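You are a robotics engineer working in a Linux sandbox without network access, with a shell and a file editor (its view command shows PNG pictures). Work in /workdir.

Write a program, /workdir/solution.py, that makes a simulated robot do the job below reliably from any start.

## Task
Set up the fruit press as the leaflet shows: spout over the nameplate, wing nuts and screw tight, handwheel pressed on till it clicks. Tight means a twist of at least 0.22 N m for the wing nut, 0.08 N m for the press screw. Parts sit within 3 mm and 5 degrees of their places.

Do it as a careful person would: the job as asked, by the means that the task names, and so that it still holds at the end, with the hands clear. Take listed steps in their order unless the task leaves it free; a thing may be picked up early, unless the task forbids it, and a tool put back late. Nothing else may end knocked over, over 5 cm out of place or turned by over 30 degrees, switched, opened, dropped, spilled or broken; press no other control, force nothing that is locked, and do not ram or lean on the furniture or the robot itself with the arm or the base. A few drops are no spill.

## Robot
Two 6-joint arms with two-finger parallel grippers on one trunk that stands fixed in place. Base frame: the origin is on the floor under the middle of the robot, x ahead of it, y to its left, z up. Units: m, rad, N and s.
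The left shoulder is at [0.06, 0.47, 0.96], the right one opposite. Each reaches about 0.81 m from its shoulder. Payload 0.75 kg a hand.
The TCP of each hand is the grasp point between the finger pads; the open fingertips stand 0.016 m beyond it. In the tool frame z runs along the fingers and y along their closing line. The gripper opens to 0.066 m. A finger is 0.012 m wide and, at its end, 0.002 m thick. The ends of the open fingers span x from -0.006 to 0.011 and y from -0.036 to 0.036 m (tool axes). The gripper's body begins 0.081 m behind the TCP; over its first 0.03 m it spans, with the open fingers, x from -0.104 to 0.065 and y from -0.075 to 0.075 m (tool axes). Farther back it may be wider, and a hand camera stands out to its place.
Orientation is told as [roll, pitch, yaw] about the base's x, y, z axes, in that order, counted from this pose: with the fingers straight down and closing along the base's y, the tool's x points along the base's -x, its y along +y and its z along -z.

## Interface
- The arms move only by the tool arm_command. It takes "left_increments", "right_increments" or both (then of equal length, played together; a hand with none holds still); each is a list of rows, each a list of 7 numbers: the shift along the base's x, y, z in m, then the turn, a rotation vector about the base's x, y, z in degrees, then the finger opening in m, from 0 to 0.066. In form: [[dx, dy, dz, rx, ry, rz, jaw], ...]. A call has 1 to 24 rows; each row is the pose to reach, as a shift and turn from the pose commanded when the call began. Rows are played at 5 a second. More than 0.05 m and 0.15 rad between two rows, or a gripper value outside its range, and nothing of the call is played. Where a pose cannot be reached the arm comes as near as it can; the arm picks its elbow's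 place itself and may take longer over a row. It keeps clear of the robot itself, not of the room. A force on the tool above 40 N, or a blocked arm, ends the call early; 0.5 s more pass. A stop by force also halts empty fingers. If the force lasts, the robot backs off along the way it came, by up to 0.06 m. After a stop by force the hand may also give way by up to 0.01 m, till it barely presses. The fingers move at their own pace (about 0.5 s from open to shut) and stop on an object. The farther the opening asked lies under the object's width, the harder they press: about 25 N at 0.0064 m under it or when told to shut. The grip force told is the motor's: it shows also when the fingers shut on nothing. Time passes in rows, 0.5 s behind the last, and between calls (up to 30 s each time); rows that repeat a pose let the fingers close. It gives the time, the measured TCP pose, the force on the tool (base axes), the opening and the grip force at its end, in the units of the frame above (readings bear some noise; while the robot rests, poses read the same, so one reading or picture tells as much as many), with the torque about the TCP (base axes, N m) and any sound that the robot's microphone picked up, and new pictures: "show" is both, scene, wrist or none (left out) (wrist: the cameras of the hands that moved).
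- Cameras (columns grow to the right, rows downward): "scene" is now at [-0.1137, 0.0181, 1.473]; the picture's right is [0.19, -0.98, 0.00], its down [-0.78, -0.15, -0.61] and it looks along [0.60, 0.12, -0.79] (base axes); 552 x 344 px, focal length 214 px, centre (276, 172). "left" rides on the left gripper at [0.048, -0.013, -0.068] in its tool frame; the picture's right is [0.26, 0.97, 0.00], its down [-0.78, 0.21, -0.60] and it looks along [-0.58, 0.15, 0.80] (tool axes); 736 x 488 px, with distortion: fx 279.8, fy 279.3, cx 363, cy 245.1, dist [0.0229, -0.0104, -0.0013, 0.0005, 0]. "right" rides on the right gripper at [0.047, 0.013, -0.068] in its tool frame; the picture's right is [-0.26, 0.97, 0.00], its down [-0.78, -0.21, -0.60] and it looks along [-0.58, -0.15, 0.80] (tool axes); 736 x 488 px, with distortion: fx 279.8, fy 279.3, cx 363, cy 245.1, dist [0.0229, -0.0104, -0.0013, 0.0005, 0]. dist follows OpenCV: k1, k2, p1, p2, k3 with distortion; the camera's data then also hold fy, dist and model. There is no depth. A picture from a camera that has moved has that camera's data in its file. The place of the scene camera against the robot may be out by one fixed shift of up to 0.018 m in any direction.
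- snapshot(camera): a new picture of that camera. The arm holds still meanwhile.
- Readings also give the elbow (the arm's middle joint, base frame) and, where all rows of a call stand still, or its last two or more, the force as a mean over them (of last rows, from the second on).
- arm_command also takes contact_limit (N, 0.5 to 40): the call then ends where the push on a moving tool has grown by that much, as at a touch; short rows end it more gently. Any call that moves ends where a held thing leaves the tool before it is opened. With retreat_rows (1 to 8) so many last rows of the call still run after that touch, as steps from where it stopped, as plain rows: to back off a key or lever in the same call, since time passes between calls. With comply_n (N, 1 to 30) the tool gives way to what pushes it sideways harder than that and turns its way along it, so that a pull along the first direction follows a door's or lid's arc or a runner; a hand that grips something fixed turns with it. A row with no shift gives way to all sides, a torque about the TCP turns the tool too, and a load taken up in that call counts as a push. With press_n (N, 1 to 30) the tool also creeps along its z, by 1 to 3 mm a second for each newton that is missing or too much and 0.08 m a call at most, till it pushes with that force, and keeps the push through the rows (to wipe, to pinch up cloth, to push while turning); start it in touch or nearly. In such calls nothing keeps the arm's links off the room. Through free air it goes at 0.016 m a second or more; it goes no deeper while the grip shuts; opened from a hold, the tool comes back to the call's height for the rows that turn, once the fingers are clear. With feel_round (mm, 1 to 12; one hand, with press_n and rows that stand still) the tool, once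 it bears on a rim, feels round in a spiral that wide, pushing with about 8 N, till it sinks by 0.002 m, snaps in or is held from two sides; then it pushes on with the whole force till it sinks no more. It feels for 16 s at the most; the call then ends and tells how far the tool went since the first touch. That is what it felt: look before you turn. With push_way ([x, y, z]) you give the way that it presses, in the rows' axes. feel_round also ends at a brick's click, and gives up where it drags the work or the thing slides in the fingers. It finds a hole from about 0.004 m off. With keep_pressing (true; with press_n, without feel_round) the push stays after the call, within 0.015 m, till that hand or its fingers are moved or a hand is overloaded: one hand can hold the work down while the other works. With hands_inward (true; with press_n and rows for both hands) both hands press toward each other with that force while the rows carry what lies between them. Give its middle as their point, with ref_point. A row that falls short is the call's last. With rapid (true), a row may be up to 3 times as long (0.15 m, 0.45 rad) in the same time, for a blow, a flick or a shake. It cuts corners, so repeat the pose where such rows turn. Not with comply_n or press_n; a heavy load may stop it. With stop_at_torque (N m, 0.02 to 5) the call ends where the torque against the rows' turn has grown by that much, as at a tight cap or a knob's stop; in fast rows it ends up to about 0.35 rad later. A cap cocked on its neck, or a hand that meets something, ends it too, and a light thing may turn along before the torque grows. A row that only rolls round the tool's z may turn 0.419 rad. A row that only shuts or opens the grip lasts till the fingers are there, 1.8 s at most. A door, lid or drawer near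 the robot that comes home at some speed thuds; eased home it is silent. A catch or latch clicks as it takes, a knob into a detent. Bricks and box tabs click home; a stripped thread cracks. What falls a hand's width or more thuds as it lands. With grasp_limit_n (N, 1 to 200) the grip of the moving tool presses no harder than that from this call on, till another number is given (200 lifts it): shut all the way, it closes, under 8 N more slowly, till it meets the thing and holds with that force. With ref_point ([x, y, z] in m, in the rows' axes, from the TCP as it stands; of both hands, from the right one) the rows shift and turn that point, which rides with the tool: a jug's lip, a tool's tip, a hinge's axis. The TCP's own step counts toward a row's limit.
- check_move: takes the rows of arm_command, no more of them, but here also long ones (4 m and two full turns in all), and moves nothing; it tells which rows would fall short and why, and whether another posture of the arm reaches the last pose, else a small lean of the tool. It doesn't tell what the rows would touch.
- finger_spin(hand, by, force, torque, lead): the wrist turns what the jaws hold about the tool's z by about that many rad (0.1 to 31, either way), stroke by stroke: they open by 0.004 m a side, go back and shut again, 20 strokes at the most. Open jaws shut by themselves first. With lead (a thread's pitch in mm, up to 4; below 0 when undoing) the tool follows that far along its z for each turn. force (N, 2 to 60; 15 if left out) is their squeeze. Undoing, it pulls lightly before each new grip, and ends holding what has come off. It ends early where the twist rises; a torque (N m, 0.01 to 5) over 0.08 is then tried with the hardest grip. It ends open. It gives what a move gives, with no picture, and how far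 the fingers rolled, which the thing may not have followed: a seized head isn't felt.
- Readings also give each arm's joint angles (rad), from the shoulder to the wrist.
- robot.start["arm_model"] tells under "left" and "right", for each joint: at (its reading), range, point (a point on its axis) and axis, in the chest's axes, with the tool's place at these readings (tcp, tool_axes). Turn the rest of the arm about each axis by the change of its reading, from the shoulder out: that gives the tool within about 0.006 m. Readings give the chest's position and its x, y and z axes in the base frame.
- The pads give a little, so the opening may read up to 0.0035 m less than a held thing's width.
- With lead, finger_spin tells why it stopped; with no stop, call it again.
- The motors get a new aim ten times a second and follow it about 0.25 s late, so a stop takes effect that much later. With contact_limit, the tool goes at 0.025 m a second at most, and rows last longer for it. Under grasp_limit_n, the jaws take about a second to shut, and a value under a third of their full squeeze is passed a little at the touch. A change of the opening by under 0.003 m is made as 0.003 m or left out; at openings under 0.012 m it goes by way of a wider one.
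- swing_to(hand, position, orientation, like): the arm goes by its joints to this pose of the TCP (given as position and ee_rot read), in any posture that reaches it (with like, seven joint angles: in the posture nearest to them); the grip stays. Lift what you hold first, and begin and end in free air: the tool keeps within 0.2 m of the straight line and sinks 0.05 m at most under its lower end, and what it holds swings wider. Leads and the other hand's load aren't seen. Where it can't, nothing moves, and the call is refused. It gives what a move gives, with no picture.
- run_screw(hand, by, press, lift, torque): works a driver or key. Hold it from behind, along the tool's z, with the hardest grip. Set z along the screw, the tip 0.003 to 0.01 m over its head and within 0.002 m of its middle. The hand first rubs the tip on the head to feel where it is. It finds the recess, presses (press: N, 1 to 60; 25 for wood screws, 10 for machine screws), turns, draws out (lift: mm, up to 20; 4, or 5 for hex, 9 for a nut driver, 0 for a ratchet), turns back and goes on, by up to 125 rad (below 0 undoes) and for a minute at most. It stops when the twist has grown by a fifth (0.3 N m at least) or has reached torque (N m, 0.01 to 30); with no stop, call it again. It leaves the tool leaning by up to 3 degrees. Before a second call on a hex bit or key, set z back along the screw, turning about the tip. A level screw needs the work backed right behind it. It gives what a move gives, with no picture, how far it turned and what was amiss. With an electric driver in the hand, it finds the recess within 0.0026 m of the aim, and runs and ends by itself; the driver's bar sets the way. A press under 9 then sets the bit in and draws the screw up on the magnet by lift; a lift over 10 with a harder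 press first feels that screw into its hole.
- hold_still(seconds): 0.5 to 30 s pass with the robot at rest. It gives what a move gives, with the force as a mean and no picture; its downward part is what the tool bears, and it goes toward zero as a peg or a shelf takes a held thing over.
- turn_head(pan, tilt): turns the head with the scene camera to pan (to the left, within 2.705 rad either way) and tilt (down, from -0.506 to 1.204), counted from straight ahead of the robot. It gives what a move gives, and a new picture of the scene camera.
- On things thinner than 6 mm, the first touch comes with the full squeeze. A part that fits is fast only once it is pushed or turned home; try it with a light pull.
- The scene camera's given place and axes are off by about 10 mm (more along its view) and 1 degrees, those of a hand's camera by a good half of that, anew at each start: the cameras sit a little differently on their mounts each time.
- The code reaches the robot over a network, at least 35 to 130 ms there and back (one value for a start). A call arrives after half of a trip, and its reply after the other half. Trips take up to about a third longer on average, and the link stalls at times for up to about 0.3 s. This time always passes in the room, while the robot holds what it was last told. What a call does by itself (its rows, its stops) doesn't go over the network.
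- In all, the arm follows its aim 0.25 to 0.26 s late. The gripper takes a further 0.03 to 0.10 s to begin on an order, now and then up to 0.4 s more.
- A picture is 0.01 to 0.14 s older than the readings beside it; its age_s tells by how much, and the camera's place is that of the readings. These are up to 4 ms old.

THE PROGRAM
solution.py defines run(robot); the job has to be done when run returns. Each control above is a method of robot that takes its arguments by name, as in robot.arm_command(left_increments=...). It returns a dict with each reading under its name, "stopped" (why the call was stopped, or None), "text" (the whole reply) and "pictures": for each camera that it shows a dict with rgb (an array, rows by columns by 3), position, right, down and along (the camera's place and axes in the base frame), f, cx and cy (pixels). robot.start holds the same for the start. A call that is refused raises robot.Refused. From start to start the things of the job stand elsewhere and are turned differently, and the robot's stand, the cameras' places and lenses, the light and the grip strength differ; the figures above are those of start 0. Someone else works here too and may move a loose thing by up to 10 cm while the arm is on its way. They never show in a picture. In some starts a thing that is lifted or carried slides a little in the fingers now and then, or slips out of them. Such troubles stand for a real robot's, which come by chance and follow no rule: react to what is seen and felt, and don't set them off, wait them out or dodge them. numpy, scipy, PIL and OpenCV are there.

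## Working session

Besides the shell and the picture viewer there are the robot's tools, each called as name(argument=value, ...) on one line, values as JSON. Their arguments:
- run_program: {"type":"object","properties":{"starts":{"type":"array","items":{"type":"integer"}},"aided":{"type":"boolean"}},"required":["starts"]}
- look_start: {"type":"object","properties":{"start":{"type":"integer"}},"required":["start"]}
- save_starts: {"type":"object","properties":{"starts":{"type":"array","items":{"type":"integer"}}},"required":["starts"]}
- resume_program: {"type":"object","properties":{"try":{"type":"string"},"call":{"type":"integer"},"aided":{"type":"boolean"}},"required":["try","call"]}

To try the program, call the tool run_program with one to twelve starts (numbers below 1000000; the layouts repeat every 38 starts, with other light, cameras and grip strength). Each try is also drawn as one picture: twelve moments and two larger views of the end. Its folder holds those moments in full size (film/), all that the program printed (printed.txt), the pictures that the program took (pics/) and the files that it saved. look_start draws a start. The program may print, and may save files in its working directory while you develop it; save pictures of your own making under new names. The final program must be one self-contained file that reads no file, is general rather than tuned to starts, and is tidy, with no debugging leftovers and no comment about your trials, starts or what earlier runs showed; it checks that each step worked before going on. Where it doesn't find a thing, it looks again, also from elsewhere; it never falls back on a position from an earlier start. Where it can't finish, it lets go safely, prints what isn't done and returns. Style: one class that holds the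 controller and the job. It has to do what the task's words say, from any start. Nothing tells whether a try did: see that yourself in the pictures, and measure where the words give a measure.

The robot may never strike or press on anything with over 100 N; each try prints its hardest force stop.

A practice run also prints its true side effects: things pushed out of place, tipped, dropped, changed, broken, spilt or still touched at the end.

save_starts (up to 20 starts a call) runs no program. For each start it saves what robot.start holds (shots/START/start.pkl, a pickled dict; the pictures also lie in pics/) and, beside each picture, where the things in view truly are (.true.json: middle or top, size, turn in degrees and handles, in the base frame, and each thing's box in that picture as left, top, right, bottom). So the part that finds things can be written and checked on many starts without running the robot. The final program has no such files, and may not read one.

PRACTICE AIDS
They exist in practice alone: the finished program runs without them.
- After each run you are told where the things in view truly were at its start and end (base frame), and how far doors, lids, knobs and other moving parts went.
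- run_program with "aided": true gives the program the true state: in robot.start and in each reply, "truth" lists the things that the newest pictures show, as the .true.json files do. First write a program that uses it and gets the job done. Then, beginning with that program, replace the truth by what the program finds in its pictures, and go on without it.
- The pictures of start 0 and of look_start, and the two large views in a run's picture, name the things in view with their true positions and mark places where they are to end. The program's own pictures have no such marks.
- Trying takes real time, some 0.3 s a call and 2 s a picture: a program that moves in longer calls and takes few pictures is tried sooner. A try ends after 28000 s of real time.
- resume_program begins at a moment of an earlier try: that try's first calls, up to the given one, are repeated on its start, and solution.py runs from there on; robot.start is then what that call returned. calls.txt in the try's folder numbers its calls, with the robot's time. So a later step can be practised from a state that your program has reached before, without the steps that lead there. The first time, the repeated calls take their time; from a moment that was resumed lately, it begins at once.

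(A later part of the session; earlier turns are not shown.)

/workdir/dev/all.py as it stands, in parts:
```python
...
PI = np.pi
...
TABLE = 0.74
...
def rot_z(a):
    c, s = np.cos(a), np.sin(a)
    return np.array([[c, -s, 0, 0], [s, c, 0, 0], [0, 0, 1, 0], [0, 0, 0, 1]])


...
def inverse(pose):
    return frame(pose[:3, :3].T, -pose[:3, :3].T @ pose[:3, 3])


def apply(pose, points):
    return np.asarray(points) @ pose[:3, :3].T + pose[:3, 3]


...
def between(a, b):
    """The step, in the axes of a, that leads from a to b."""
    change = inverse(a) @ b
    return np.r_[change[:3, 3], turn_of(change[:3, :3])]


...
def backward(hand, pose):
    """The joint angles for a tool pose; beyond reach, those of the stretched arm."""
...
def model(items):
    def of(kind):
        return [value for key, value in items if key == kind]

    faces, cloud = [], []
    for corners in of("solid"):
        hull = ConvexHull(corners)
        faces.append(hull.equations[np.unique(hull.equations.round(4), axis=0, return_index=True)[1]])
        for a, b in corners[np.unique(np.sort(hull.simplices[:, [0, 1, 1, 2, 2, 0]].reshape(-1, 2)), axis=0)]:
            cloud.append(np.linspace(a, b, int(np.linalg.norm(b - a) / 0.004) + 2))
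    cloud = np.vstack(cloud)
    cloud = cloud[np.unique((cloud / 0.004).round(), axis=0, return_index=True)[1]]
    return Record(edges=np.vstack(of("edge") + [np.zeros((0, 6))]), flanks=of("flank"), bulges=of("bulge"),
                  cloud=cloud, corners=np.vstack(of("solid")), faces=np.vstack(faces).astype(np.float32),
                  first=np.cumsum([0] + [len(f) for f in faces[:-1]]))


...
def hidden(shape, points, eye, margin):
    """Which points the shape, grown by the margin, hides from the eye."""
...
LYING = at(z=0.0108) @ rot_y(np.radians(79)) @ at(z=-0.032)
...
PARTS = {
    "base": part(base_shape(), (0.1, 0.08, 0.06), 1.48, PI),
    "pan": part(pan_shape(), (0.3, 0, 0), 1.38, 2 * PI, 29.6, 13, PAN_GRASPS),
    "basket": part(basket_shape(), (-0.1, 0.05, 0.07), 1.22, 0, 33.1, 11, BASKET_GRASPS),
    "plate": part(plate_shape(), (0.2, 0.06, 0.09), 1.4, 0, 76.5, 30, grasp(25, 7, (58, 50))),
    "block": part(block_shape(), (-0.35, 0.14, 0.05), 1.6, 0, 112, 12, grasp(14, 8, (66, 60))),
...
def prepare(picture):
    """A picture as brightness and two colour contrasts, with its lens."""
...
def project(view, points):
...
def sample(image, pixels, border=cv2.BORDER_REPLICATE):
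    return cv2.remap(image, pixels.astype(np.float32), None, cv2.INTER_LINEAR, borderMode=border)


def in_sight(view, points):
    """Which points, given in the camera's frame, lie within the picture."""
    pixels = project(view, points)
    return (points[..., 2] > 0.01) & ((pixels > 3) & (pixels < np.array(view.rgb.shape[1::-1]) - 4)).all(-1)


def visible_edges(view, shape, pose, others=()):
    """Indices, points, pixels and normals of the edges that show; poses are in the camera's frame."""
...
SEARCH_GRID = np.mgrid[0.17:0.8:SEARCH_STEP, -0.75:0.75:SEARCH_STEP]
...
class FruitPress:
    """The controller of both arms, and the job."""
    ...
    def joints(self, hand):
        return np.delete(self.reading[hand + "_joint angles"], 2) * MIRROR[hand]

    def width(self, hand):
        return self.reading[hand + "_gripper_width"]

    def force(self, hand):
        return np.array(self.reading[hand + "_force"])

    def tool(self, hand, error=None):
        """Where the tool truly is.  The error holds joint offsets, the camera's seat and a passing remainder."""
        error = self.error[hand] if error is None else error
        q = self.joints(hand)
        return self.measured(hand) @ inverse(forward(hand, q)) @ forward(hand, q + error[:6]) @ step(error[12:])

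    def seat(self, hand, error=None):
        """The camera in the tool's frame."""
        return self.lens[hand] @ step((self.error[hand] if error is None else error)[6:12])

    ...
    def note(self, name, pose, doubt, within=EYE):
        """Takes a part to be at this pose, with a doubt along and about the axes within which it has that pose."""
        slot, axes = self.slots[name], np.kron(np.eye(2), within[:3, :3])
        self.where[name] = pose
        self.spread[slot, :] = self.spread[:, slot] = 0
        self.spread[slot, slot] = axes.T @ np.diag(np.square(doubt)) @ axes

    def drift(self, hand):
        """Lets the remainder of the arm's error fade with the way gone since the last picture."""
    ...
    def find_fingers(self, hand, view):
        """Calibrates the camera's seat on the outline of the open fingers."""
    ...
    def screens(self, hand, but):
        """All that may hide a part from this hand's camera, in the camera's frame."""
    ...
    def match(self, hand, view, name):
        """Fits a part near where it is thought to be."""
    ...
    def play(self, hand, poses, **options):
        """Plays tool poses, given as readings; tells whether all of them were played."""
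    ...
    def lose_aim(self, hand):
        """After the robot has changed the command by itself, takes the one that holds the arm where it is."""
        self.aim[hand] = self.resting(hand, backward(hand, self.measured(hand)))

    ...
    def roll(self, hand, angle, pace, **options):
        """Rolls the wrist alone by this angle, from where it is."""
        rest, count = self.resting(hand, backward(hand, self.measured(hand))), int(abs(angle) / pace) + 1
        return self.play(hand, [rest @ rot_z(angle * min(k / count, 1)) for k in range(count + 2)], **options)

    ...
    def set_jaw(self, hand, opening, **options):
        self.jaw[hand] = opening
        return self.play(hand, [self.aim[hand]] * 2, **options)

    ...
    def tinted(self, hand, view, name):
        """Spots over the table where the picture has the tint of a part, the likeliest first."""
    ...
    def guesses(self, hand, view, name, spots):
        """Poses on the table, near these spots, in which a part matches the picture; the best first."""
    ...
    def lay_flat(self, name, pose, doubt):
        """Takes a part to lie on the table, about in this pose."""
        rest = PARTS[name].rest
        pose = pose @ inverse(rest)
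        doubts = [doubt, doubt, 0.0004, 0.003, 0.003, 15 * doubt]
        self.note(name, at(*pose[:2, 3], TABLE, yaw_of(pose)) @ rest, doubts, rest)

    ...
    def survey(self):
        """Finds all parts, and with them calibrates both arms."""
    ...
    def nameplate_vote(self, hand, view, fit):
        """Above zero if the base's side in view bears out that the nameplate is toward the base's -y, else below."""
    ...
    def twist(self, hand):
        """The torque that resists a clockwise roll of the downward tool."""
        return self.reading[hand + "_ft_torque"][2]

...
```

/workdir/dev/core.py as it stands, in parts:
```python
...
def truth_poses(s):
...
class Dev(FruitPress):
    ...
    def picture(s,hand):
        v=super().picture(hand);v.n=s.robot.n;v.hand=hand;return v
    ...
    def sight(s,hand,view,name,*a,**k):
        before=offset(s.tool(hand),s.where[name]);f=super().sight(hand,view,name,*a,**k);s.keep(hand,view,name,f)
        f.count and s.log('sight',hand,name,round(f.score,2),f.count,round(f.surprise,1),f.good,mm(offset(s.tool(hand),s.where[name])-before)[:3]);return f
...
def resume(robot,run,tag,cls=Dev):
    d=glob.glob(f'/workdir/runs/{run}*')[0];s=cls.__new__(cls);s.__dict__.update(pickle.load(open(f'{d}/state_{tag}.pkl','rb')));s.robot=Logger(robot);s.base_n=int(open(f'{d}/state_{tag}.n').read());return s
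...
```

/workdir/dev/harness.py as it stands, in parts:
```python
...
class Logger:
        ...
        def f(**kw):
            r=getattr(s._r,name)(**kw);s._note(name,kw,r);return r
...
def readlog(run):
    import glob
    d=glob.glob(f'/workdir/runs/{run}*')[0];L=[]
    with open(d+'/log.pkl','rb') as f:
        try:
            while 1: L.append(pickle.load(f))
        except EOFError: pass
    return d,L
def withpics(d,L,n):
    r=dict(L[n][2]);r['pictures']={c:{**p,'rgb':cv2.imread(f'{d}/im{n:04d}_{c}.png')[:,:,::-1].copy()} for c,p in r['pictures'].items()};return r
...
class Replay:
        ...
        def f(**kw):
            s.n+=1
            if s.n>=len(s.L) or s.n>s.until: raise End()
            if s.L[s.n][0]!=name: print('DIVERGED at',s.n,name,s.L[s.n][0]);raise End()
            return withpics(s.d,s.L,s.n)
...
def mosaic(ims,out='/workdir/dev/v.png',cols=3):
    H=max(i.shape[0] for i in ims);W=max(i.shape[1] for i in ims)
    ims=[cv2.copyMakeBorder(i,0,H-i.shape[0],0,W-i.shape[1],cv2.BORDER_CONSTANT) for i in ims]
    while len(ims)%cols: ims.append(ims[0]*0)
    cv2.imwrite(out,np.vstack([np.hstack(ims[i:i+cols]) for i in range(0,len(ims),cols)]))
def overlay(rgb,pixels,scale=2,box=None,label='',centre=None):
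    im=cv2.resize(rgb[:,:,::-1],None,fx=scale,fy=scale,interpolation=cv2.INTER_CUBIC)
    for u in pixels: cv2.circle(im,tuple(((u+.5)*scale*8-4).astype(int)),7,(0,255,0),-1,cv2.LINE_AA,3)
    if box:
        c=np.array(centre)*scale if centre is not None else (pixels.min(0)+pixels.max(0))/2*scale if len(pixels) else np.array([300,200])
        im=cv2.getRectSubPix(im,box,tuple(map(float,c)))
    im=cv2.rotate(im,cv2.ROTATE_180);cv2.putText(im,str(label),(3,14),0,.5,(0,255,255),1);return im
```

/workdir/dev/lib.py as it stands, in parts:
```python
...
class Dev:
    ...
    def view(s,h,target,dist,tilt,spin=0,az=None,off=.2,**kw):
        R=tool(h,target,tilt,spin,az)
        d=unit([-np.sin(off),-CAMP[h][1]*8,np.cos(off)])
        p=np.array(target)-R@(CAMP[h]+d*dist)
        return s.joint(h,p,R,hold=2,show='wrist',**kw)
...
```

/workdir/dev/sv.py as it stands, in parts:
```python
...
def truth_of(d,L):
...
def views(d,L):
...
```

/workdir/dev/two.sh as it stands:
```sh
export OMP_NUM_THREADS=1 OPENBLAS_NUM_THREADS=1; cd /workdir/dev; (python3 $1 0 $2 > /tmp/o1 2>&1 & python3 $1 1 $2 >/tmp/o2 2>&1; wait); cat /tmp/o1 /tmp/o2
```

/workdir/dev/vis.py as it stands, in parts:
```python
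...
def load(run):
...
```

View /workdir/dev/v.png

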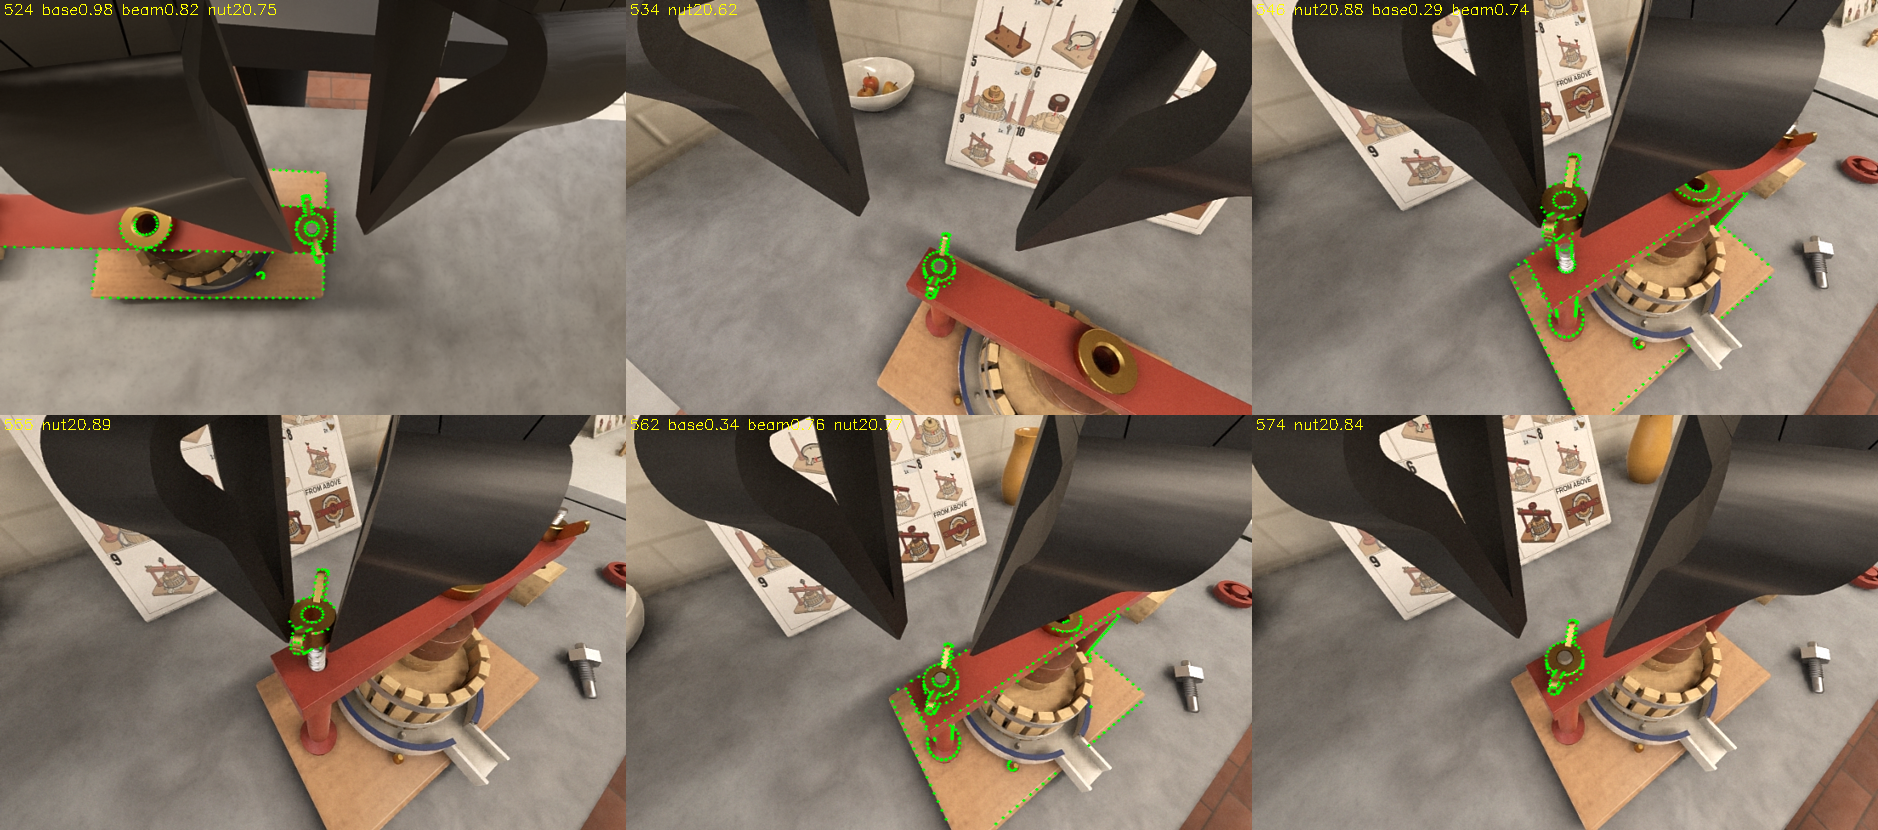

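```bash
cd /workdir; cat dev/t8.py dev/sv.py; cat > dev/t12.py <<'E'
import sys; sys.path.insert(0,'/workdir/dev')
from core import *
os.chdir('/tmp')
class T(Dev):
    def log(s,*a): pass
    def keep(s,*a): pass
    def mark(s,*a): pass
    def search(s,hand,view,name,*a):
        n=len(s.hints);r=super().search(hand,view,name,*a)
        if name=='screw' and len(s.hints)>n and view.n in (17,23,27,29,31,33):
            h=s.hints[-1];w,sp=dict(s.where),s.spread.copy()
            best=None
            for pose in s.guesses(hand,view,name,[h.spot+[0,-.03,0]])[:4]:
                s.lay_flat(name,pose,.005);f=s.match(hand,view,name)
                if best is None or f.score+f.likeness>best.score+best.likeness: best=f
            px=visible_edges(view,PARTS[name].shape,best.pose)[2];s.where,s.spread=w,sp
            ims.append(overlay(view.rgb.clip(0,255).astype(np.uint8),px,5,(560,400),f'{view.n} {best.score:.2f} {best.likeness:.2f}'))
        return r
ims=[]
s=T(Replay('035_start132',34))
try: s.survey()
except End: pass
mosaic(ims)
E
python3 dev/t12.py
```

```text
from sv import *
class T(FruitPress):
    def report(s,hand,view,name,fits):
        for f,p in fits:
            if f.count==0: continue
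            w=s.tool(hand)@s.seat(hand)@f.pose
            e=min(((np.linalg.norm(offset(s.P[n],w)[:2]),abs(wrap(yaw_of(w@inverse(PARTS[n].rest))-yaw_of(s.P[n]@inverse(PARTS[n].rest)),PARTS[n].period or 1e-9))) for n in s.P if n.rstrip('12')==name.rstrip('12')))
            s.rows.append((s.S,s.i,name.rstrip('12'),e[0],e[1],f.score,f.likeness,f.share,f.count,cv2.dilate(s.like,np.ones((7,7)))[tuple(np.clip(((p[:2,3]-(.17,-.75))/.003).astype(int),0,np.array(s.like.shape)-1))]))
rows=[]
for r in RUNS[int(sys.argv[1])::2]:
    d,L=readlog(r.split('/')[-1]);st=withpics(d,L,0);s=T(Record(start=st));s.P=P=truth_of(d,L);s.rows=rows;s.S=int(r[-2:]);t=time.time();cal=set();print(s.S,end=' ')
    for h,rd,p,i in views(d,L):
        s.reading=rd;s.drift(h);v=prepare(p);s.i=i
        if h not in cal and s.find_fingers(h,v): cal.add(h)
        for n in list(s.where): s.sight(h,v,n,.65)
        for n in PARTS:
            if n not in s.where and s.search(h,v,n): print(f'{n}@{i}',end=' ')
    print(round(time.time()-t),'s',cal)
    out=[]
    for n in PARTS:
        if n not in s.where: out.append(n+' MISSING');continue
        e=min((offset(P[m],s.where[n])[:3] for m in P if m.rstrip('12')==n.rstrip('12')),key=np.linalg.norm)
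        if n=='base': e0=e
        if n=='base' or np.linalg.norm(e-e0)>.008: out.append(f'{n} {mm(e)}')
    print('   ',*out)
pickle.dump(rows,open(f'/tmp/rows{sys.argv[1]}.pkl','wb'))
import sys; sys.path.insert(0,'/workdir/dev')
from core import *
RUNS=sorted(glob.glob('/workdir/runs/034_start*'))
def truth_of(d,L):
    T={}
    for n,k,r in L:
        for t in r.get('truth',[]):
            if t['name'] in NAMES: T[t['name'],tuple(np.round(t['centre'],2))]=t
    out={}
    for t in T.values():
        n=NAMES[t['name']];n=n if n!='nut' else 'nut2' if 'nut1' in out else 'nut1';out[n]=pose_of(t)
    return out
def views(d,L):
    "yields (hand, reading, picture); dark frames are added up"
    i=0
    while i<len(L):
        if L[i][0]=='snapshot':
            h=L[i][1]['camera'];rd=L[i-1][2];pics=[]
            while i<len(L) and L[i][0]=='snapshot': pics.append(withpics(d,L,i)['pictures'][h]);i+=1
            p=dict(pics[0])
            if len(pics)>1: m=np.mean([q['rgb'] for q in pics],0);p['rgb']=np.clip(m*90/m.mean(),0,255).astype(np.uint8)
            yield h,rd,p,i-1
        else: i+=1
if __name__=='__main__':
  stats={}
  for r in RUNS:
    d,L=readlog(r.split('/')[-1]);st=withpics(d,L,0);s=FruitPress(Record(start=st));P=truth_of(d,L)
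    for n,p in P.items(): s.note(n,p,[.001,.001,.0002,.001,.001,.01])
    print(r[-2:],[s.find_fingers(h,prepare(st['pictures'][h])) for h in HANDS],end=' ')
    for h,rd,p,i in views(d,L):
        s.reading=rd;s.drift(h);v=prepare(p);ok=0;al=0
        back=inverse(s.tool(h)@s.seat(h));G=np.mgrid[.3:.7:.01,-.5:.5:.01].reshape(2,-1).T;G=np.c_[G,np.full(len(G),TABLE)]
        G=G[in_sight(v,apply(back,G))];G=G[~hidden(gripper(66,False),apply(inverse(s.tool(h)),G),s.seat(h)[:3,3],.002)]
        white=np.median(sample(v.rgb,project(v,apply(back,G))[None])[0],0)
        for n in P:
            f=s.sight(h,v,n)
            if f.count>=25: al+=1
            if f.good and f.count>.4*len(contour(PARTS[n].shape,np.array([.3,0,.3]))):
                ok+=1;c=apply(f.pose,PARTS[n].shape.corners if n!='base' else PARTS[n].shape.corners[:8]);m=np.zeros(v.rgb.shape[:2],np.uint8);cv2.fillConvexPoly(m,cv2.convexHull(project(v,c).astype(np.int32)),1)
                px=v.rgb[m>0]/white;t=px.sum(1)+.1;F=np.c_[np.log(t/3),(px[:,0]-px[:,1])/t,(px[:,1]-px[:,2])/t]
                stats.setdefault(n.rstrip('12'),[]).append(np.r_[np.median(F,0),f.score])
        print(f'{ok}/{al}',end=' ')
    print()
  for n,v in stats.items(): print(n,len(v),*np.percentile(v,[5,50,95],axis=0).T.round(2))
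```

View /workdir/dev/v.png

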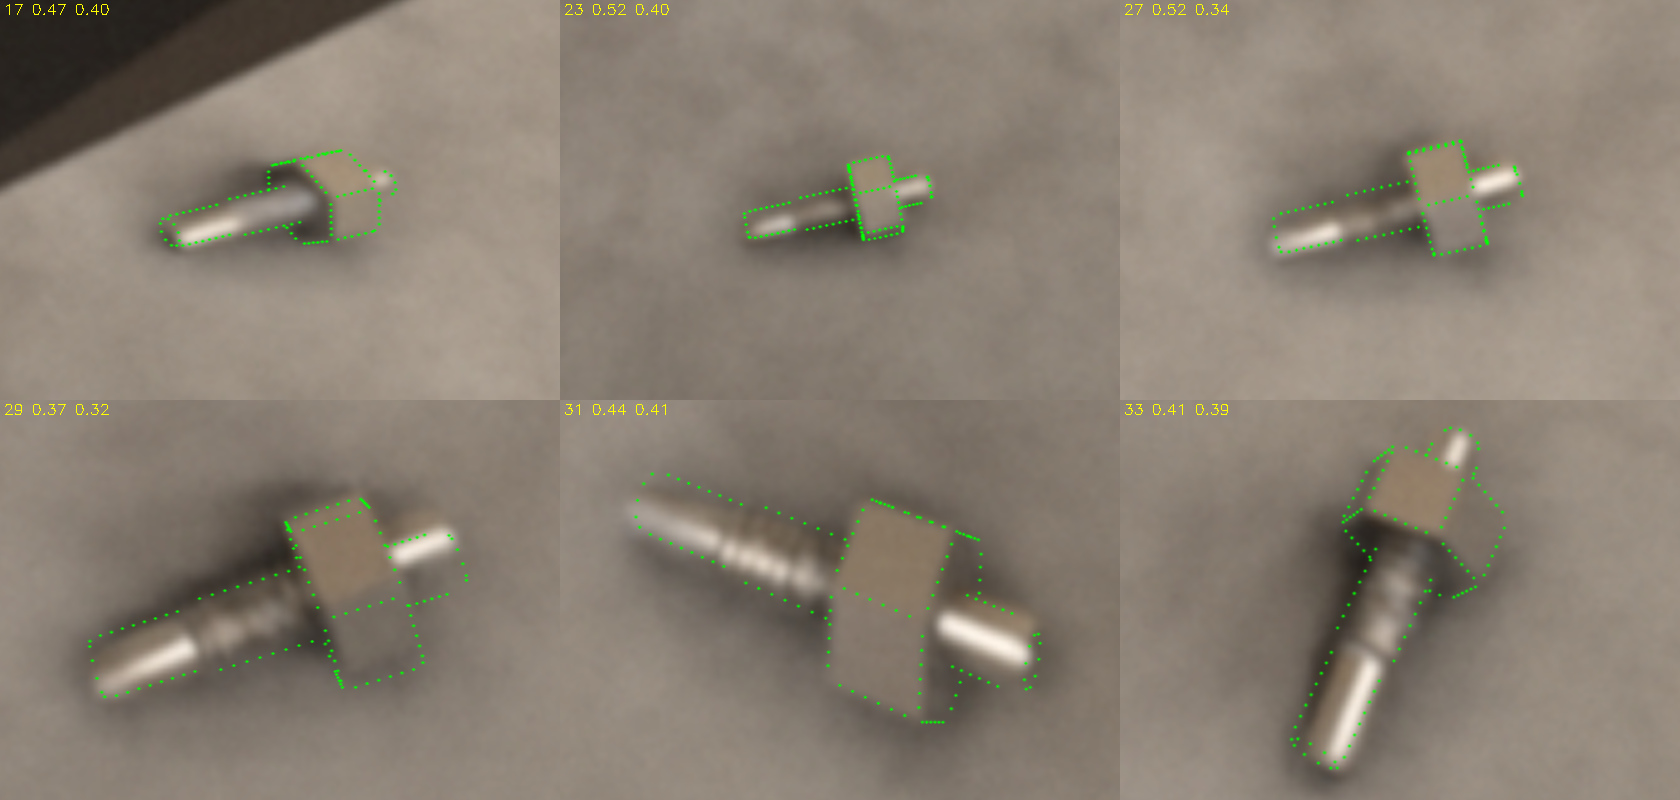

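```bash
cd /workdir; cat > dev/t13.py <<'E'
from sv import *
import core
os.chdir('/tmp')
RUNS=sorted(glob.glob('/workdir/runs/034_start*')+glob.glob('/workdir/runs/035_start*'))
def gained(v,g):
    w=Record(**vars(v));w.tones=v.tones*g
    smooth = cv2.GaussianBlur(w.tones, (0, 0), 1.0)
    gx, gy = cv2.Sobel(smooth, -1, 1, 0) / 8, cv2.Sobel(smooth, -1, 0, 1) / 8
    xx, xy, yy = (gx * gx).sum(2), (gx * gy).sum(2), (gy * gy).sum(2)
    w.grain=np.dstack([xx - yy, 2 * xy]) / (xx + yy + 16)[..., None];w.energy=np.sqrt(xx+yy);return w
rows=[];votes=[]
for r in RUNS[int(sys.argv[1])::2]:
    d,L=readlog(r.split('/')[-1]);L=L[:34 if '132' in r else 27 if '035' in r else None];st=withpics(d,L,0);s=FruitPress(Record(start=st));P=truth_of(d,L);S=int(r.split('start')[1])
    if 'screw' not in P: P['screw']=truth_poses(S)['screw']
    for n,p in P.items(): s.note(n,p,[.001,.001,.0002,.001,.001,.01])
    cal=set();noise=[]
    for h,rd,p,i in views(d,L):
        s.reading=rd;s.drift(h);v=prepare(p)
        if h not in cal and s.find_fingers(h,v): cal.add(h)
        for n in list(s.where):
            f=s.sight(h,v,n,.65)
            if n=='base' and f.good:
                eye=inverse(f.pose)[:3,3];side=np.sign(eye[1])
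                x, z = np.meshgrid(np.arange(-0.11, 0.111, 0.001), np.arange(0.008, 0.021, 0.001))
                px=project(v,apply(f.pose,np.dstack([x, np.full(x.shape, side * 0.0794), z])));vt=s.nameplate_vote(h,v,f)
                if vt: votes.append((S,i,side,np.linalg.norm(px[0,110]-px[-1,110]),(abs(eye[1])-.079)/np.linalg.norm(eye-[0,side*.079,.014]),vt))
        true=s.where.pop('screw');sp=s.spread.copy();v1=gained(v,1);nz=np.percentile(v1.energy,[25,40]);noise.append(nz)
        spots=s.tinted(h,v,'screw')[:6];back=inverse(s.tool(h)@s.seat(h))
        for g in (1,2,3):
            w=gained(v,g)
            for pose in s.guesses(h,w,'screw',spots)[:5]:
                s.lay_flat('screw',pose,.005);f=s.match(h,w,'screw');s.where.pop('screw');s.spread=sp.copy()
                if f.count==0: continue
                a=np.arange(40)*PI/20;flat=f.pose@inverse(LYING);ring=apply(flat,np.c_[.052*np.cos(a),.034*np.sin(a),0*a]);ok=in_sight(v,ring)
                for sh,po in s.screens(h,'screw'): ok&=~hidden(sh,apply(inverse(po),ring),inverse(po)[:3,3],.004)
                px=project(v,ring)[None];t=sample(cv2.GaussianBlur(v.tones,(0,0),1.5),px)[0][ok];e=sample(cv2.GaussianBlur(v1.energy,(0,0),2),px)[0][ok]
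                G=np.dstack([*SEARCH_GRID,np.full(SEARCH_GRID[0].shape,TABLE)])[::4,::4];seen=apply(back,G);sh=in_sight(v,seen)&(np.linalg.norm(seen,axis=2)<.55);c=sample(v.tones,project(v,seen));tb=np.median(c[sh&(c[...,0]>.7*v.rgb.mean())],0)
                e6=between(true,inverse(back)@f.pose);ins=sample(v.tones,project(v,apply(f.pose,np.c_[np.tile([[0,0],[0,.002],[0,-.002],[0,.004],[0,-.004]],(30,1)),np.repeat(np.linspace(0,.064,30),5)]))[None])[0][:,0]
                rows.append(dict(S=S,i=i,g=g,dist=np.linalg.norm(f.pose[:3,3]),err=np.linalg.norm(e6[:3]),rot=np.linalg.norm(e6[3:]),score=f.score,like=f.likeness,share=f.share,t=t,e=e,tb=tb,nz=nz,xy=(inverse(back)@f.pose)[:2,3],ins=np.percentile(ins,[5,50,95])))
        s.where['screw']=true;s.spread=sp
    print(S,np.mean(noise,0).round(2),np.array(noise)[[0,-1],0].round(2),flush=True)
pickle.dump((rows,votes),open(f'/tmp/rows{sys.argv[1]}.pkl','wb'))
E
time sh dev/two.sh t13.py; python3 - <<'E'
import pickle,numpy as np
V=sum((pickle.load(open(f'/tmp/rows{i}.pkl','rb'))[1] for i in (0,1)),[])
for v in sorted(V,key=lambda v:v[4]): print(v[0],v[1],v[2],'tall %.1f cos %.2f vote %.2f'%v[3:],end=' | ')
E
```

```text
38 [1.9  2.35] [0.7  2.49]
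46 [0.56 0.73] [0.52 0.62]
53 [0.72 0.91] [0.53 0.92]
57 [0.54 0.68] [0.47 0.62]
63 [0.66 0.86] [0.91 0.42]
66 [0.76 0.95] [0.6  0.92]
114 [0.67 0.91] [0.83 0.42]
124 [0.6  0.82] [0.45 0.75]
43 [0.75 0.93] [0.71 0.81]
49 [0.75 0.93] [0.77 0.73]
55 [0.69 0.87] [0.97 0.4 ]
61 [0.68 0.9 ] [0.48 0.85]
64 [0.5  0.68] [0.49 0.48]
75 [0.47 0.66] [0.44 0.51]
117 [0.63 0.83] [0.83 0.4 ]
132 [0.48 0.65] [0.51 0.45]
55 12 -1.0 tall 7.5 cos 0.06 vote 0.62 | 63 25 -1.0 tall 8.9 cos 0.08 vote 1.00 | 43 6 -1.0 tall 4.8 cos 0.09 vote 1.00 | 64 12 -1.0 tall 7.4 cos 0.11 vote 1.00 | 132 17 -1.0 tall 3.2 cos 0.13 vote 1.00 | 43 12 -1.0 tall 8.6 cos 0.13 vote 1.00 | 57 19 -1.0 tall 5.4 cos 0.13 vote 1.00 | 124 19 -1.0 tall 6.8 cos 0.15 vote 1.00 | 117 25 -1.0 tall 8.5 cos 0.15 vote 1.00 | 63 17 -1.0 tall 2.6 cos 0.16 vote 1.00 | 57 25 -1.0 tall 9.5 cos 0.18 vote 1.00 | 114 19 -1.0 tall 6.3 cos 0.19 vote 1.00 | 46 17 1.0 tall 3.7 cos 0.19 vote 1.00 | 63 4 -1.0 tall 5.4 cos 0.20 vote 1.00 | 43 19 -1.0 tall 4.5 cos 0.22 vote 1.00 | 132 4 -1.0 tall 4.1 cos 0.22 vote 1.00 | 63 23 -1.0 tall 7.2 cos 0.22 vote 1.00 | 57 6 -1.0 tall 4.4 cos 0.22 vote 1.00 | 38 25 -1.0 tall 6.4 cos 0.23 vote 1.00 | 55 10 -1.0 tall 6.3 cos 0.23 vote 1.00 | 57 14 -1.0 tall 9.6 cos 0.23 vote 1.00 | 55 4 -1.0 tall 3.0 cos 0.25 vote 1.00 | 43 27 -1.0 tall 9.3 cos 0.26 vote 1.00 | 75 17 1.0 tall 4.5 cos 0.26 vote 1.00 | 64 10 -1.0 tall 6.3 cos 0.27 vote 1.00 | 64 17 -1.0 tall 7.2 cos 0.27 vote 1.00 | 64 4 -1.0 tall 3.4 cos 0.28 vote 1.00 | 117 17 -1.0 tall 3.7 cos 0.28 vote 1.00 | 132 10 -1.0 tall 8.4 cos 0.30 vote 1.00 | 55 17 -1.0 tall 7.5 cos 0.30 vote 1.00 | 75 21 1.0 tall 4.7 cos 0.30 vote 0.95 | 53 6 -1.0 tall 6.3 cos 0.30 vote 1.00 | 75 19 1.0 tall 4.5 cos 0.30 vote 1.00 | 43 4 -1.0 tall 4.3 cos 0.31 vote 1.00 | 53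 27 -1.0 tall 6.9 cos 0.31 vote 1.00 | 132 21 -1.0 tall 4.1 cos 0.32 vote 0.83 | 114 6 -1.0 tall 4.3 cos 0.34 vote 1.00 | 49 4 1.0 tall 4.2 cos 0.35 vote 1.00 | 57 17 -1.0 tall 4.8 cos 0.35 vote 1.00 | 124 6 -1.0 tall 4.4 cos 0.35 vote 1.00 | 46 21 1.0 tall 4.3 cos 0.36 vote 1.00 | 63 21 -1.0 tall 3.6 cos 0.36 vote 1.00 | 46 4 1.0 tall 4.6 cos 0.36 vote 1.00 | 117 10 -1.0 tall 8.3 cos 0.36 vote 0.85 | 38 6 -1.0 tall 4.6 cos 0.37 vote 1.00 | 61 27 -1.0 tall 7.1 cos 0.37 vote 1.00 | 53 19 -1.0 tall 4.3 cos 0.37 vote 1.00 | 49 6 1.0 tall 4.5 cos 0.38 vote 0.62 | 66 17 1.0 tall 5.0 cos 0.38 vote 0.97 | 61 6 -1.0 tall 5.4 cos 0.39 vote 0.94 | 49 8 1.0 tall 4.6 cos 0.40 vote 1.00 | 43 17 -1.0 tall 4.2 cos 0.41 vote 1.00 | 57 4 -1.0 tall 4.4 cos 0.42 vote 1.00 | 55 8 -1.0 tall 3.8 cos 0.43 vote 1.00 | 117 21 -1.0 tall 4.1 cos 0.44 vote 1.00 | 61 19 -1.0 tall 4.7 cos 0.44 vote 1.00 | 66 19 1.0 tall 5.7 cos 0.44 vote 1.00 | 64 8 -1.0 tall 4.1 cos 0.45 vote 1.00 | 43 8 -1.0 tall 4.7 cos 0.46 vote 1.00 | 124 4 -1.0 tall 4.5 cos 0.47 vote 1.00 | 49 25 -1.0 tall 6.1 cos 0.47 vote 0.73 | 66 14 -1.0 tall 5.9 cos 0.49 vote 0.78 | 124 14 -1.0 tall 5.3 cos 0.50 vote 1.00 | 114 4 -1.0 tall 4.6 cos 0.51 vote 1.00 | 49 27 -1.0 tall 7.0 cos 0.52 vote 1.00 | 38 4 -1.0 tall 4.7 cos 0.53 vote 1.00 | 53 17 -1.0 tall 4.5 cos 0.54 vote 1.00 | 43 21 -1.0 tall 4.5 cos 0.55 vote 1.00 | 57 8 -1.0 tall 4.7 cos 0.56 vote 0.79 | 61 17 -1.0 tall 4.7 cos 0.59 vote 1.00 | 124 8 -1.0 tall 4.7 cos 0.60 vote 1.00 | 114 8 -1.0 tall 4.7 cos 0.63 vote 1.00 | 61 8 -1.0 tall 5.3 cos 0.65 vote 0.52 | 53 21 -1.0 tall 4.7 cos 0.65 vote 1.00 | 38 8 -1.0 tall 4.8 cos 0.66 vote 1.00 | 61 21 -1.0 tall 4.9 cos 0.69 vote 1.00 | 75 27 1.0 tall 8.9 cos 0.74 vote 1.00 | 49 12 1.0 tall 8.2 cos 0.78 vote 1.00 | 
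real	2m9.880s
user	4m9.087s
sys	0m1.252s
```

```bash
cd /workdir; cat > dev/t14.py <<'E'
import pickle,numpy as np
R=sum((pickle.load(open(f'/tmp/rows{i}.pkl','rb'))[0] for i in (0,1)),[])
for r in R:
    t,tb=r['t'],r['tb']
    if len(t)<8: r['plain']=r['calm']=r['col']=0;continue
    col=(np.abs(np.log((t[:,0]+1)/tb[0]))<.35)&(np.linalg.norm(t[:,1:]/(t[:,:1]+1)-tb[1:]/tb[0],axis=1)<.06)
    calm=r['e']<1.5+2*r['nz'][0]
    r['plain']=np.mean(col&calm);r['col']=col.mean();r['calm']=calm.mean();r['con']=(r['ins'][2]-r['ins'][0])/tb[0]
for g in (1,2,3):
  for key in ('q','qp'):
    T={};F=[]
    for r in R:
        if r['g']!=g: continue
        q=(r['score']+r['like'])*min(1,r['share']/.8)
        if key=='qp': q*=min(1,r['plain']/.7)
        if r['err']<.012 and r['rot']<.4: T[r['S'],r['i']]=max(T.get((r['S'],r['i']),0),q)
        else: F.append((q,r['S'],r['i'],r['err']<.08,r['plain'],r['dist'],r.get('con',0)))
    print(g,key,'true',len(T),np.percentile(list(T.values()),[10,25,50,75]).round(2),'best per start',sorted(round(max(v for k,v in T.items() if k[0]==S),2) for S in {k[0] for k in T}))
    print('    far false',[(round(f[0],2),f[1],f[2],round(f[6],1)) for f in sorted((f for f in F if not f[3]),reverse=True)[:6]]);print('    near false',[(round(f[0],2),f[1],f[2],round(T.get(f[1:3],0),2)) for f in sorted((f for f in F if f[3]),reverse=True)[:6]])
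print(np.percentile([[r['plain'],r['col'],r['calm'],r['con']] for r in R if r['err']<.012 and r['rot']<.4 and r['g']==2 and 'con' in r],[2,10,25,50],axis=0).round(2))
E
python3 dev/t14.py | sed 's/np.float64//g; s/np.float32//g'
```

```text
1 q true 59 [0.77 0.88 0.98 1.07] best per start [(0.92), (0.95), (0.99), (0.99), (1.05), (1.1), (1.1), (1.18), (1.18), (1.19), (1.24), (1.3), (1.3), (1.32), (1.33), (1.38)]
    far false [((1.03), 75, 19, (0.4)), ((1.01), 66, 19, (0.1)), ((0.98), 46, 17, (0.4)), ((0.98), 75, 19, (0.4)), ((0.94), 55, 19, (0.1)), ((0.94), 46, 19, (0.4))]
    near false [((0.58), 124, 21, (1.06)), ((0.58), 46, 23, 0), ((0.57), 53, 17, (1.18)), ((0.55), 55, 21, (0.97)), ((0.53), 43, 17, (0.56)), ((0.52), 46, 23, 0)]
1 qp true 59 [0.57 0.83 0.94 1.04] best per start [(0.59), (0.92), (0.95), (0.99), (0.99), (0.99), (1.05), (1.06), (1.1), (1.18), (1.18), (1.19), (1.24), (1.3), (1.3), (1.33)]
    far false [((0.78), 117, 8, (0.9)), ((0.78), 38, 25, (0.2)), ((0.77), 38, 40, (0.3)), ((0.76), 63, 21, (0.9)), ((0.74), 61, 10, (0.6)), ((0.72), 49, 21, (0.9))]
    near false [((0.58), 124, 21, (1.06)), ((0.57), 53, 17, (1.18)), ((0.53), 43, 17, (0.56)), ((0.45), 46, 23, 0), ((0.44), 46, 23, 0), ((0.38), 55, 8, (0.51))]
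2 q true 60 [0.87 1.04 1.1  1.22] best per start [(1.07), (1.08), (1.09), (1.13), (1.14), (1.16), (1.24), (1.28), (1.33), (1.37), (1.38), (1.41), (1.42), (1.44), (1.44), (1.47)]
    far false [((1.1), 75, 19, (0.4)), ((1.04), 38, 30, (0.3)), ((1.03), 46, 17, (0.4)), ((1.03), 38, 25, (0.2)), ((1.02), 75, 19, (0.4)), ((1.02), 49, 21, (0.9))]
    near false [((0.83), 132, 17, (1.09)), ((0.8), 38, 30, 0), ((0.79), 124, 21, (1.2)), ((0.76), 55, 14, 0), ((0.73), 43, 17, (0.7)), ((0.71), 57, 8, (0.88))]
2 qp true 60 [0.7  1.   1.08 1.17] best per start [(0.58), (1.07), (1.07), (1.08), (1.09), (1.13), (1.14), (1.18), (1.24), (1.26), (1.33), (1.37), (1.38), (1.41), (1.42), (1.44)]
    far false [((1.0), 63, 12, (0.2)), ((0.98), 38, 40, (0.3)), ((0.95), 38, 25, (0.2)), ((0.9), 63, 4, (0.6)), ((0.89), 38, 40, (0.2)), ((0.89), 55, 6, (0.9))]
    near false [((0.79), 124, 21, (1.2)), ((0.77), 132, 17, (1.09)), ((0.73), 43, 17, (0.7)), ((0.71), 57, 8, (0.88)), ((0.55), 46, 23, 0), ((0.49), 46, 23, 0)]
3 q true 59 [0.93 1.07 1.13 1.26] best per start [(1.09), (1.12), (1.13), (1.14), (1.14), (1.15), (1.28), (1.3), (1.37), (1.4), (1.41), (1.43), (1.43), (1.46), (1.48), (1.5)]
    far false [((1.1), 75, 19, (0.4)), ((1.08), 53, 8, (0.2)), ((1.07), 63, 12, (0.2)), ((1.06), 46, 17, (0.4)), ((1.06), 75, 19, (0.4)), ((1.06), 38, 30, (0.3))]
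    near false [((0.87), 132, 17, (1.13)), ((0.86), 61, 23, (0.97)), ((0.86), 55, 14, 0), ((0.85), 124, 21, (1.23)), ((0.84), 75, 25, (1.0)), ((0.83), 38, 30, 0)]
3 qp true 59 [0.81 1.03 1.11 1.19] best per start [(0.57), (1.09), (1.12), (1.12), (1.13), (1.14), (1.15), (1.2), (1.28), (1.28), (1.37), (1.4), (1.41), (1.43), (1.43), (1.46)]
    far false [((1.07), 63, 12, (0.2)), ((1.01), 63, 4, (0.6)), ((0.94), 38, 25, (0.2)), ((0.93), 38, 12, (0.8)), ((0.92), 117, 8, (0.9)), ((0.92), 64, 25, (0.2))]
    near false [((0.85), 124, 21, (1.23)), ((0.84), 75, 25, (1.0)), ((0.81), 132, 17, (1.13)), ((0.8), 43, 17, (0.72)), ((0.78), 57, 8, (0.93)), ((0.72), 117, 23, (1.32))]
[[0.   0.   0.49 0.41]
 [0.59 0.65 0.76 0.61]
 [0.78 0.9  0.85 0.72]
 [0.91 1.   0.93 0.81]]
```

```bash
cd /workdir; cat >> dev/t14.py <<'E'
print()
def Q(r): return (r['score']+r['like'])*min(1,r['share']/.8)*min(1,r['plain']/.7)*min(1,r.get('con',0)/.55)
B={}
for r in R:
    if r['g']==2:
        k=r['S'],r['i'],r['err']<.012 and r['rot']<.4
        if k not in B or Q(r)>Q(B[k]): B[k]=r
for S in sorted({k[0] for k in B}): print(S,*[f"{Q(r):.2f}@{r['dist']:.2f}"+(f"(p{r['plain']:.1f} c{r.get('con',0):.1f})" if Q(r)<.95 else '') for k,r in B.items() if k[0]==S and k[2]])
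for r in sorted((r for k,r in B.items() if not k[2]),key=Q)[::-1][:14]: print(r['S'],r['i'],round(Q(r),2),r['xy'].round(2),'dist %.2f plain %.2f con %.2f err %.2f'%(r['dist'],r['plain'],r['con'],r['err']))
E
python3 dev/t14.py | sed -n '/^$/,$p'
```

```text
38 0.58@0.41(p0.3 c1.6)
43 0.70@0.53(p0.8 c0.7) 1.24@0.54 1.09@0.40 1.16@0.38
46 1.03@0.46 1.07@0.36
49 1.37@0.44 1.22@0.37
53 1.33@0.48 0.70@0.44(p1.0 c0.8) 1.26@0.51 1.10@0.42 0.97@0.38 1.33@0.36
55 1.09@0.47 1.18@0.42 0.91@0.53(p0.5 c0.8) 1.06@0.47 0.91@0.53(p0.6 c0.7)
57 0.88@0.54(p0.9 c0.9) 1.07@0.39 1.01@0.38
61 1.42@0.46 1.03@0.43 0.00@0.42(p0.0 c0.8) 0.99@0.39 1.27@0.36
63 1.44@0.45 1.16@0.38 0.70@0.37(p1.0 c0.7)
64 1.08@0.39 1.00@0.38
66 1.26@0.43 1.04@0.37 1.13@0.49
75 1.05@0.47 1.11@0.56 1.13@0.51 1.10@0.45
114 1.14@0.41 0.00@0.50(p0.0 c0.7) 0.31@0.50(p0.2 c0.6) 1.11@0.46
117 1.41@0.52 0.79@0.39(p0.9 c1.1) 1.28@0.42
124 1.38@0.41 1.14@0.40 0.82@0.38(p1.0 c0.9) 1.20@0.44 1.15@0.53
132 1.09@0.53 1.05@0.48 1.04@0.49 1.03@0.44 1.05@0.40 0.84@0.27(p1.0 c0.8) 1.06@0.27 1.04@0.27
63 4 0.9 [0.46 0.06] dist 0.41 plain 0.83 con 0.60 err 0.46
55 6 0.89 [ 0.61 -0.2 ] dist 0.55 plain 1.00 con 0.85 err 0.23
63 21 0.85 [ 0.28 -0.45] dist 0.49 plain 0.85 con 0.89 err 0.08
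117 8 0.85 [ 0.31 -0.29] dist 0.57 plain 0.88 con 0.85 err 0.08
114 14 0.84 [0.6  0.28] dist 0.44 plain 0.87 con 0.59 err 0.53
64 23 0.82 [ 0.58 -0.21] dist 0.55 plain 0.79 con 0.68 err 0.39
132 33 0.82 [ 0.56 -0.49] dist 0.32 plain 0.88 con 0.59 err 0.08
38 12 0.82 [0.66 0.41] dist 0.51 plain 0.77 con 0.80 err 0.68
55 12 0.82 [0.49 0.34] dist 0.42 plain 1.00 con 0.69 err 0.32
49 21 0.8 [ 0.23 -0.44] dist 0.48 plain 0.55 con 0.86 err 0.09
114 12 0.79 [0.6  0.28] dist 0.49 plain 0.78 con 0.65 err 0.54
132 17 0.77 [ 0.57 -0.46] dist 0.57 plain 0.65 con 0.93 err 0.06
53 10 0.76 [0.53 0.43] dist 0.49 plain 0.81 con 0.84 err 0.83
132 19 0.75 [ 0.56 -0.49] dist 0.53 plain 0.82 con 0.53 err 0.09
```

```bash
cd /workdir; cat > solution.py <<'E'
import sys; sys.path.insert(0,'/workdir/dev')
from core import *
def run(robot):
    s=resume(robot,'035_start117','nut1t');s.reading=robot.start;h='right';s.jaw[h]=0.054
    s.lose_aim(h);s.roll(h,-0.4,.2);s.roll(h,0.8,.2);s.set_jaw(h,0.0)
    print('start',s.joints(h)[5],s.twist(h),s.width(h))
    s.roll(h,3.0,0.07,stop_at_torque=0.15)
    for k in range(45):
        q=s.joints(h)[5];a=backward(h,s.aim[h])[5]
        print(k,'q %.3f lead %.3f tw %.2f w %.4f'%(q,a-q,s.twist(h),s.width(h)),s.force(h),s.reading.get('heard'))
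        if s.twist(h)>0.62 or q>2.7: break
        s.play(h,[s.aim[h]@rot_z(0.03)]*3)
    s.roll(h,0,.1);s.set_jaw(h,.054);s.picture(h)
E
```

```text
(no output)
```

resume_program(try="035_start117", call=461, aided=true)

```text
start 117: the program ran to its end; ended at 714 s after 10 calls; force stops 0; side effects: none; picture: runs/036_start117/film.png
truly, at the start (base frame, m): press base middle [0.472, -0.047, 0.833], turned -94.0 degrees; juice pan middle [0.5, 0.214, 0.752], turned -94.0 degrees; slatted basket middle [0.543, -0.264, 0.775], turned -104.0 degrees; apple pulp bag middle [0.608, -0.479, 0.77], turned -80.0 degrees; pressing plate middle [0.306, 0.26, 0.763], turned -142.0 degrees; thrust block middle [0.513, 0.42, 0.753], turned 62.0 degrees; press beam middle [0.319, 0.003, 0.752], turned -87.0 degrees; wing nut middle [0.393, -0.245, 0.75], turned 50.0 degrees; wing nut middle [0.335, -0.397, 0.75], turned 137.0 degrees; press screw middle [0.279, -0.245, 0.751], turned 129.0 degrees; handwheel middle [0.315, -0.487, 0.75], turned -1.0 degrees; screw holder middle [0.396, -0.325, 0.765], turned -90.0 degrees; fruit press leaflet middle [0.765, -0.035, 0.873], turned -87.0 degrees
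truly, at the end (base frame, m): press base middle [0.391, -0.047, 0.833], turned -93.0 degrees; juice pan middle [0.375, -0.046, 0.782], turned -92.0 degrees; slatted basket middle [0.39, -0.047, 0.809], turned -57.0 degrees; pressing plate middle [0.391, -0.049, 0.839], turned 68.0 degrees; thrust block middle [0.391, -0.049, 0.865], turned -15.0 degrees; press beam middle [0.391, -0.048, 0.902], turned 87.0 degrees; wing nut middle [0.386, -0.147, 0.916], turned -173.0 degrees; wing nut middle [0.335, -0.397, 0.75], turned 137.0 degrees; press screw middle [0.279, -0.245, 0.751], turned 129.0 degrees; handwheel middle [0.315, -0.487, 0.75], turned -1.0 degrees; screw holder middle [0.396, -0.325, 0.765], turned -90.0 degrees; fruit press leaflet middle [0.765, -0.035, 0.873], turned -87.0 degrees
start -0.255 0.03 0.0178
0 q 1.389 lead 0.000 tw 0.25 w 0.0174 [ 2.5  1.9 -0.1] None
1 q 1.391 lead 0.028 tw 0.43 w 0.0174 [2.5 2.  0.7] None
2 q 1.400 lead 0.049 tw 0.67 w 0.0174 [ 2.2 -0.5  1.2] None
```

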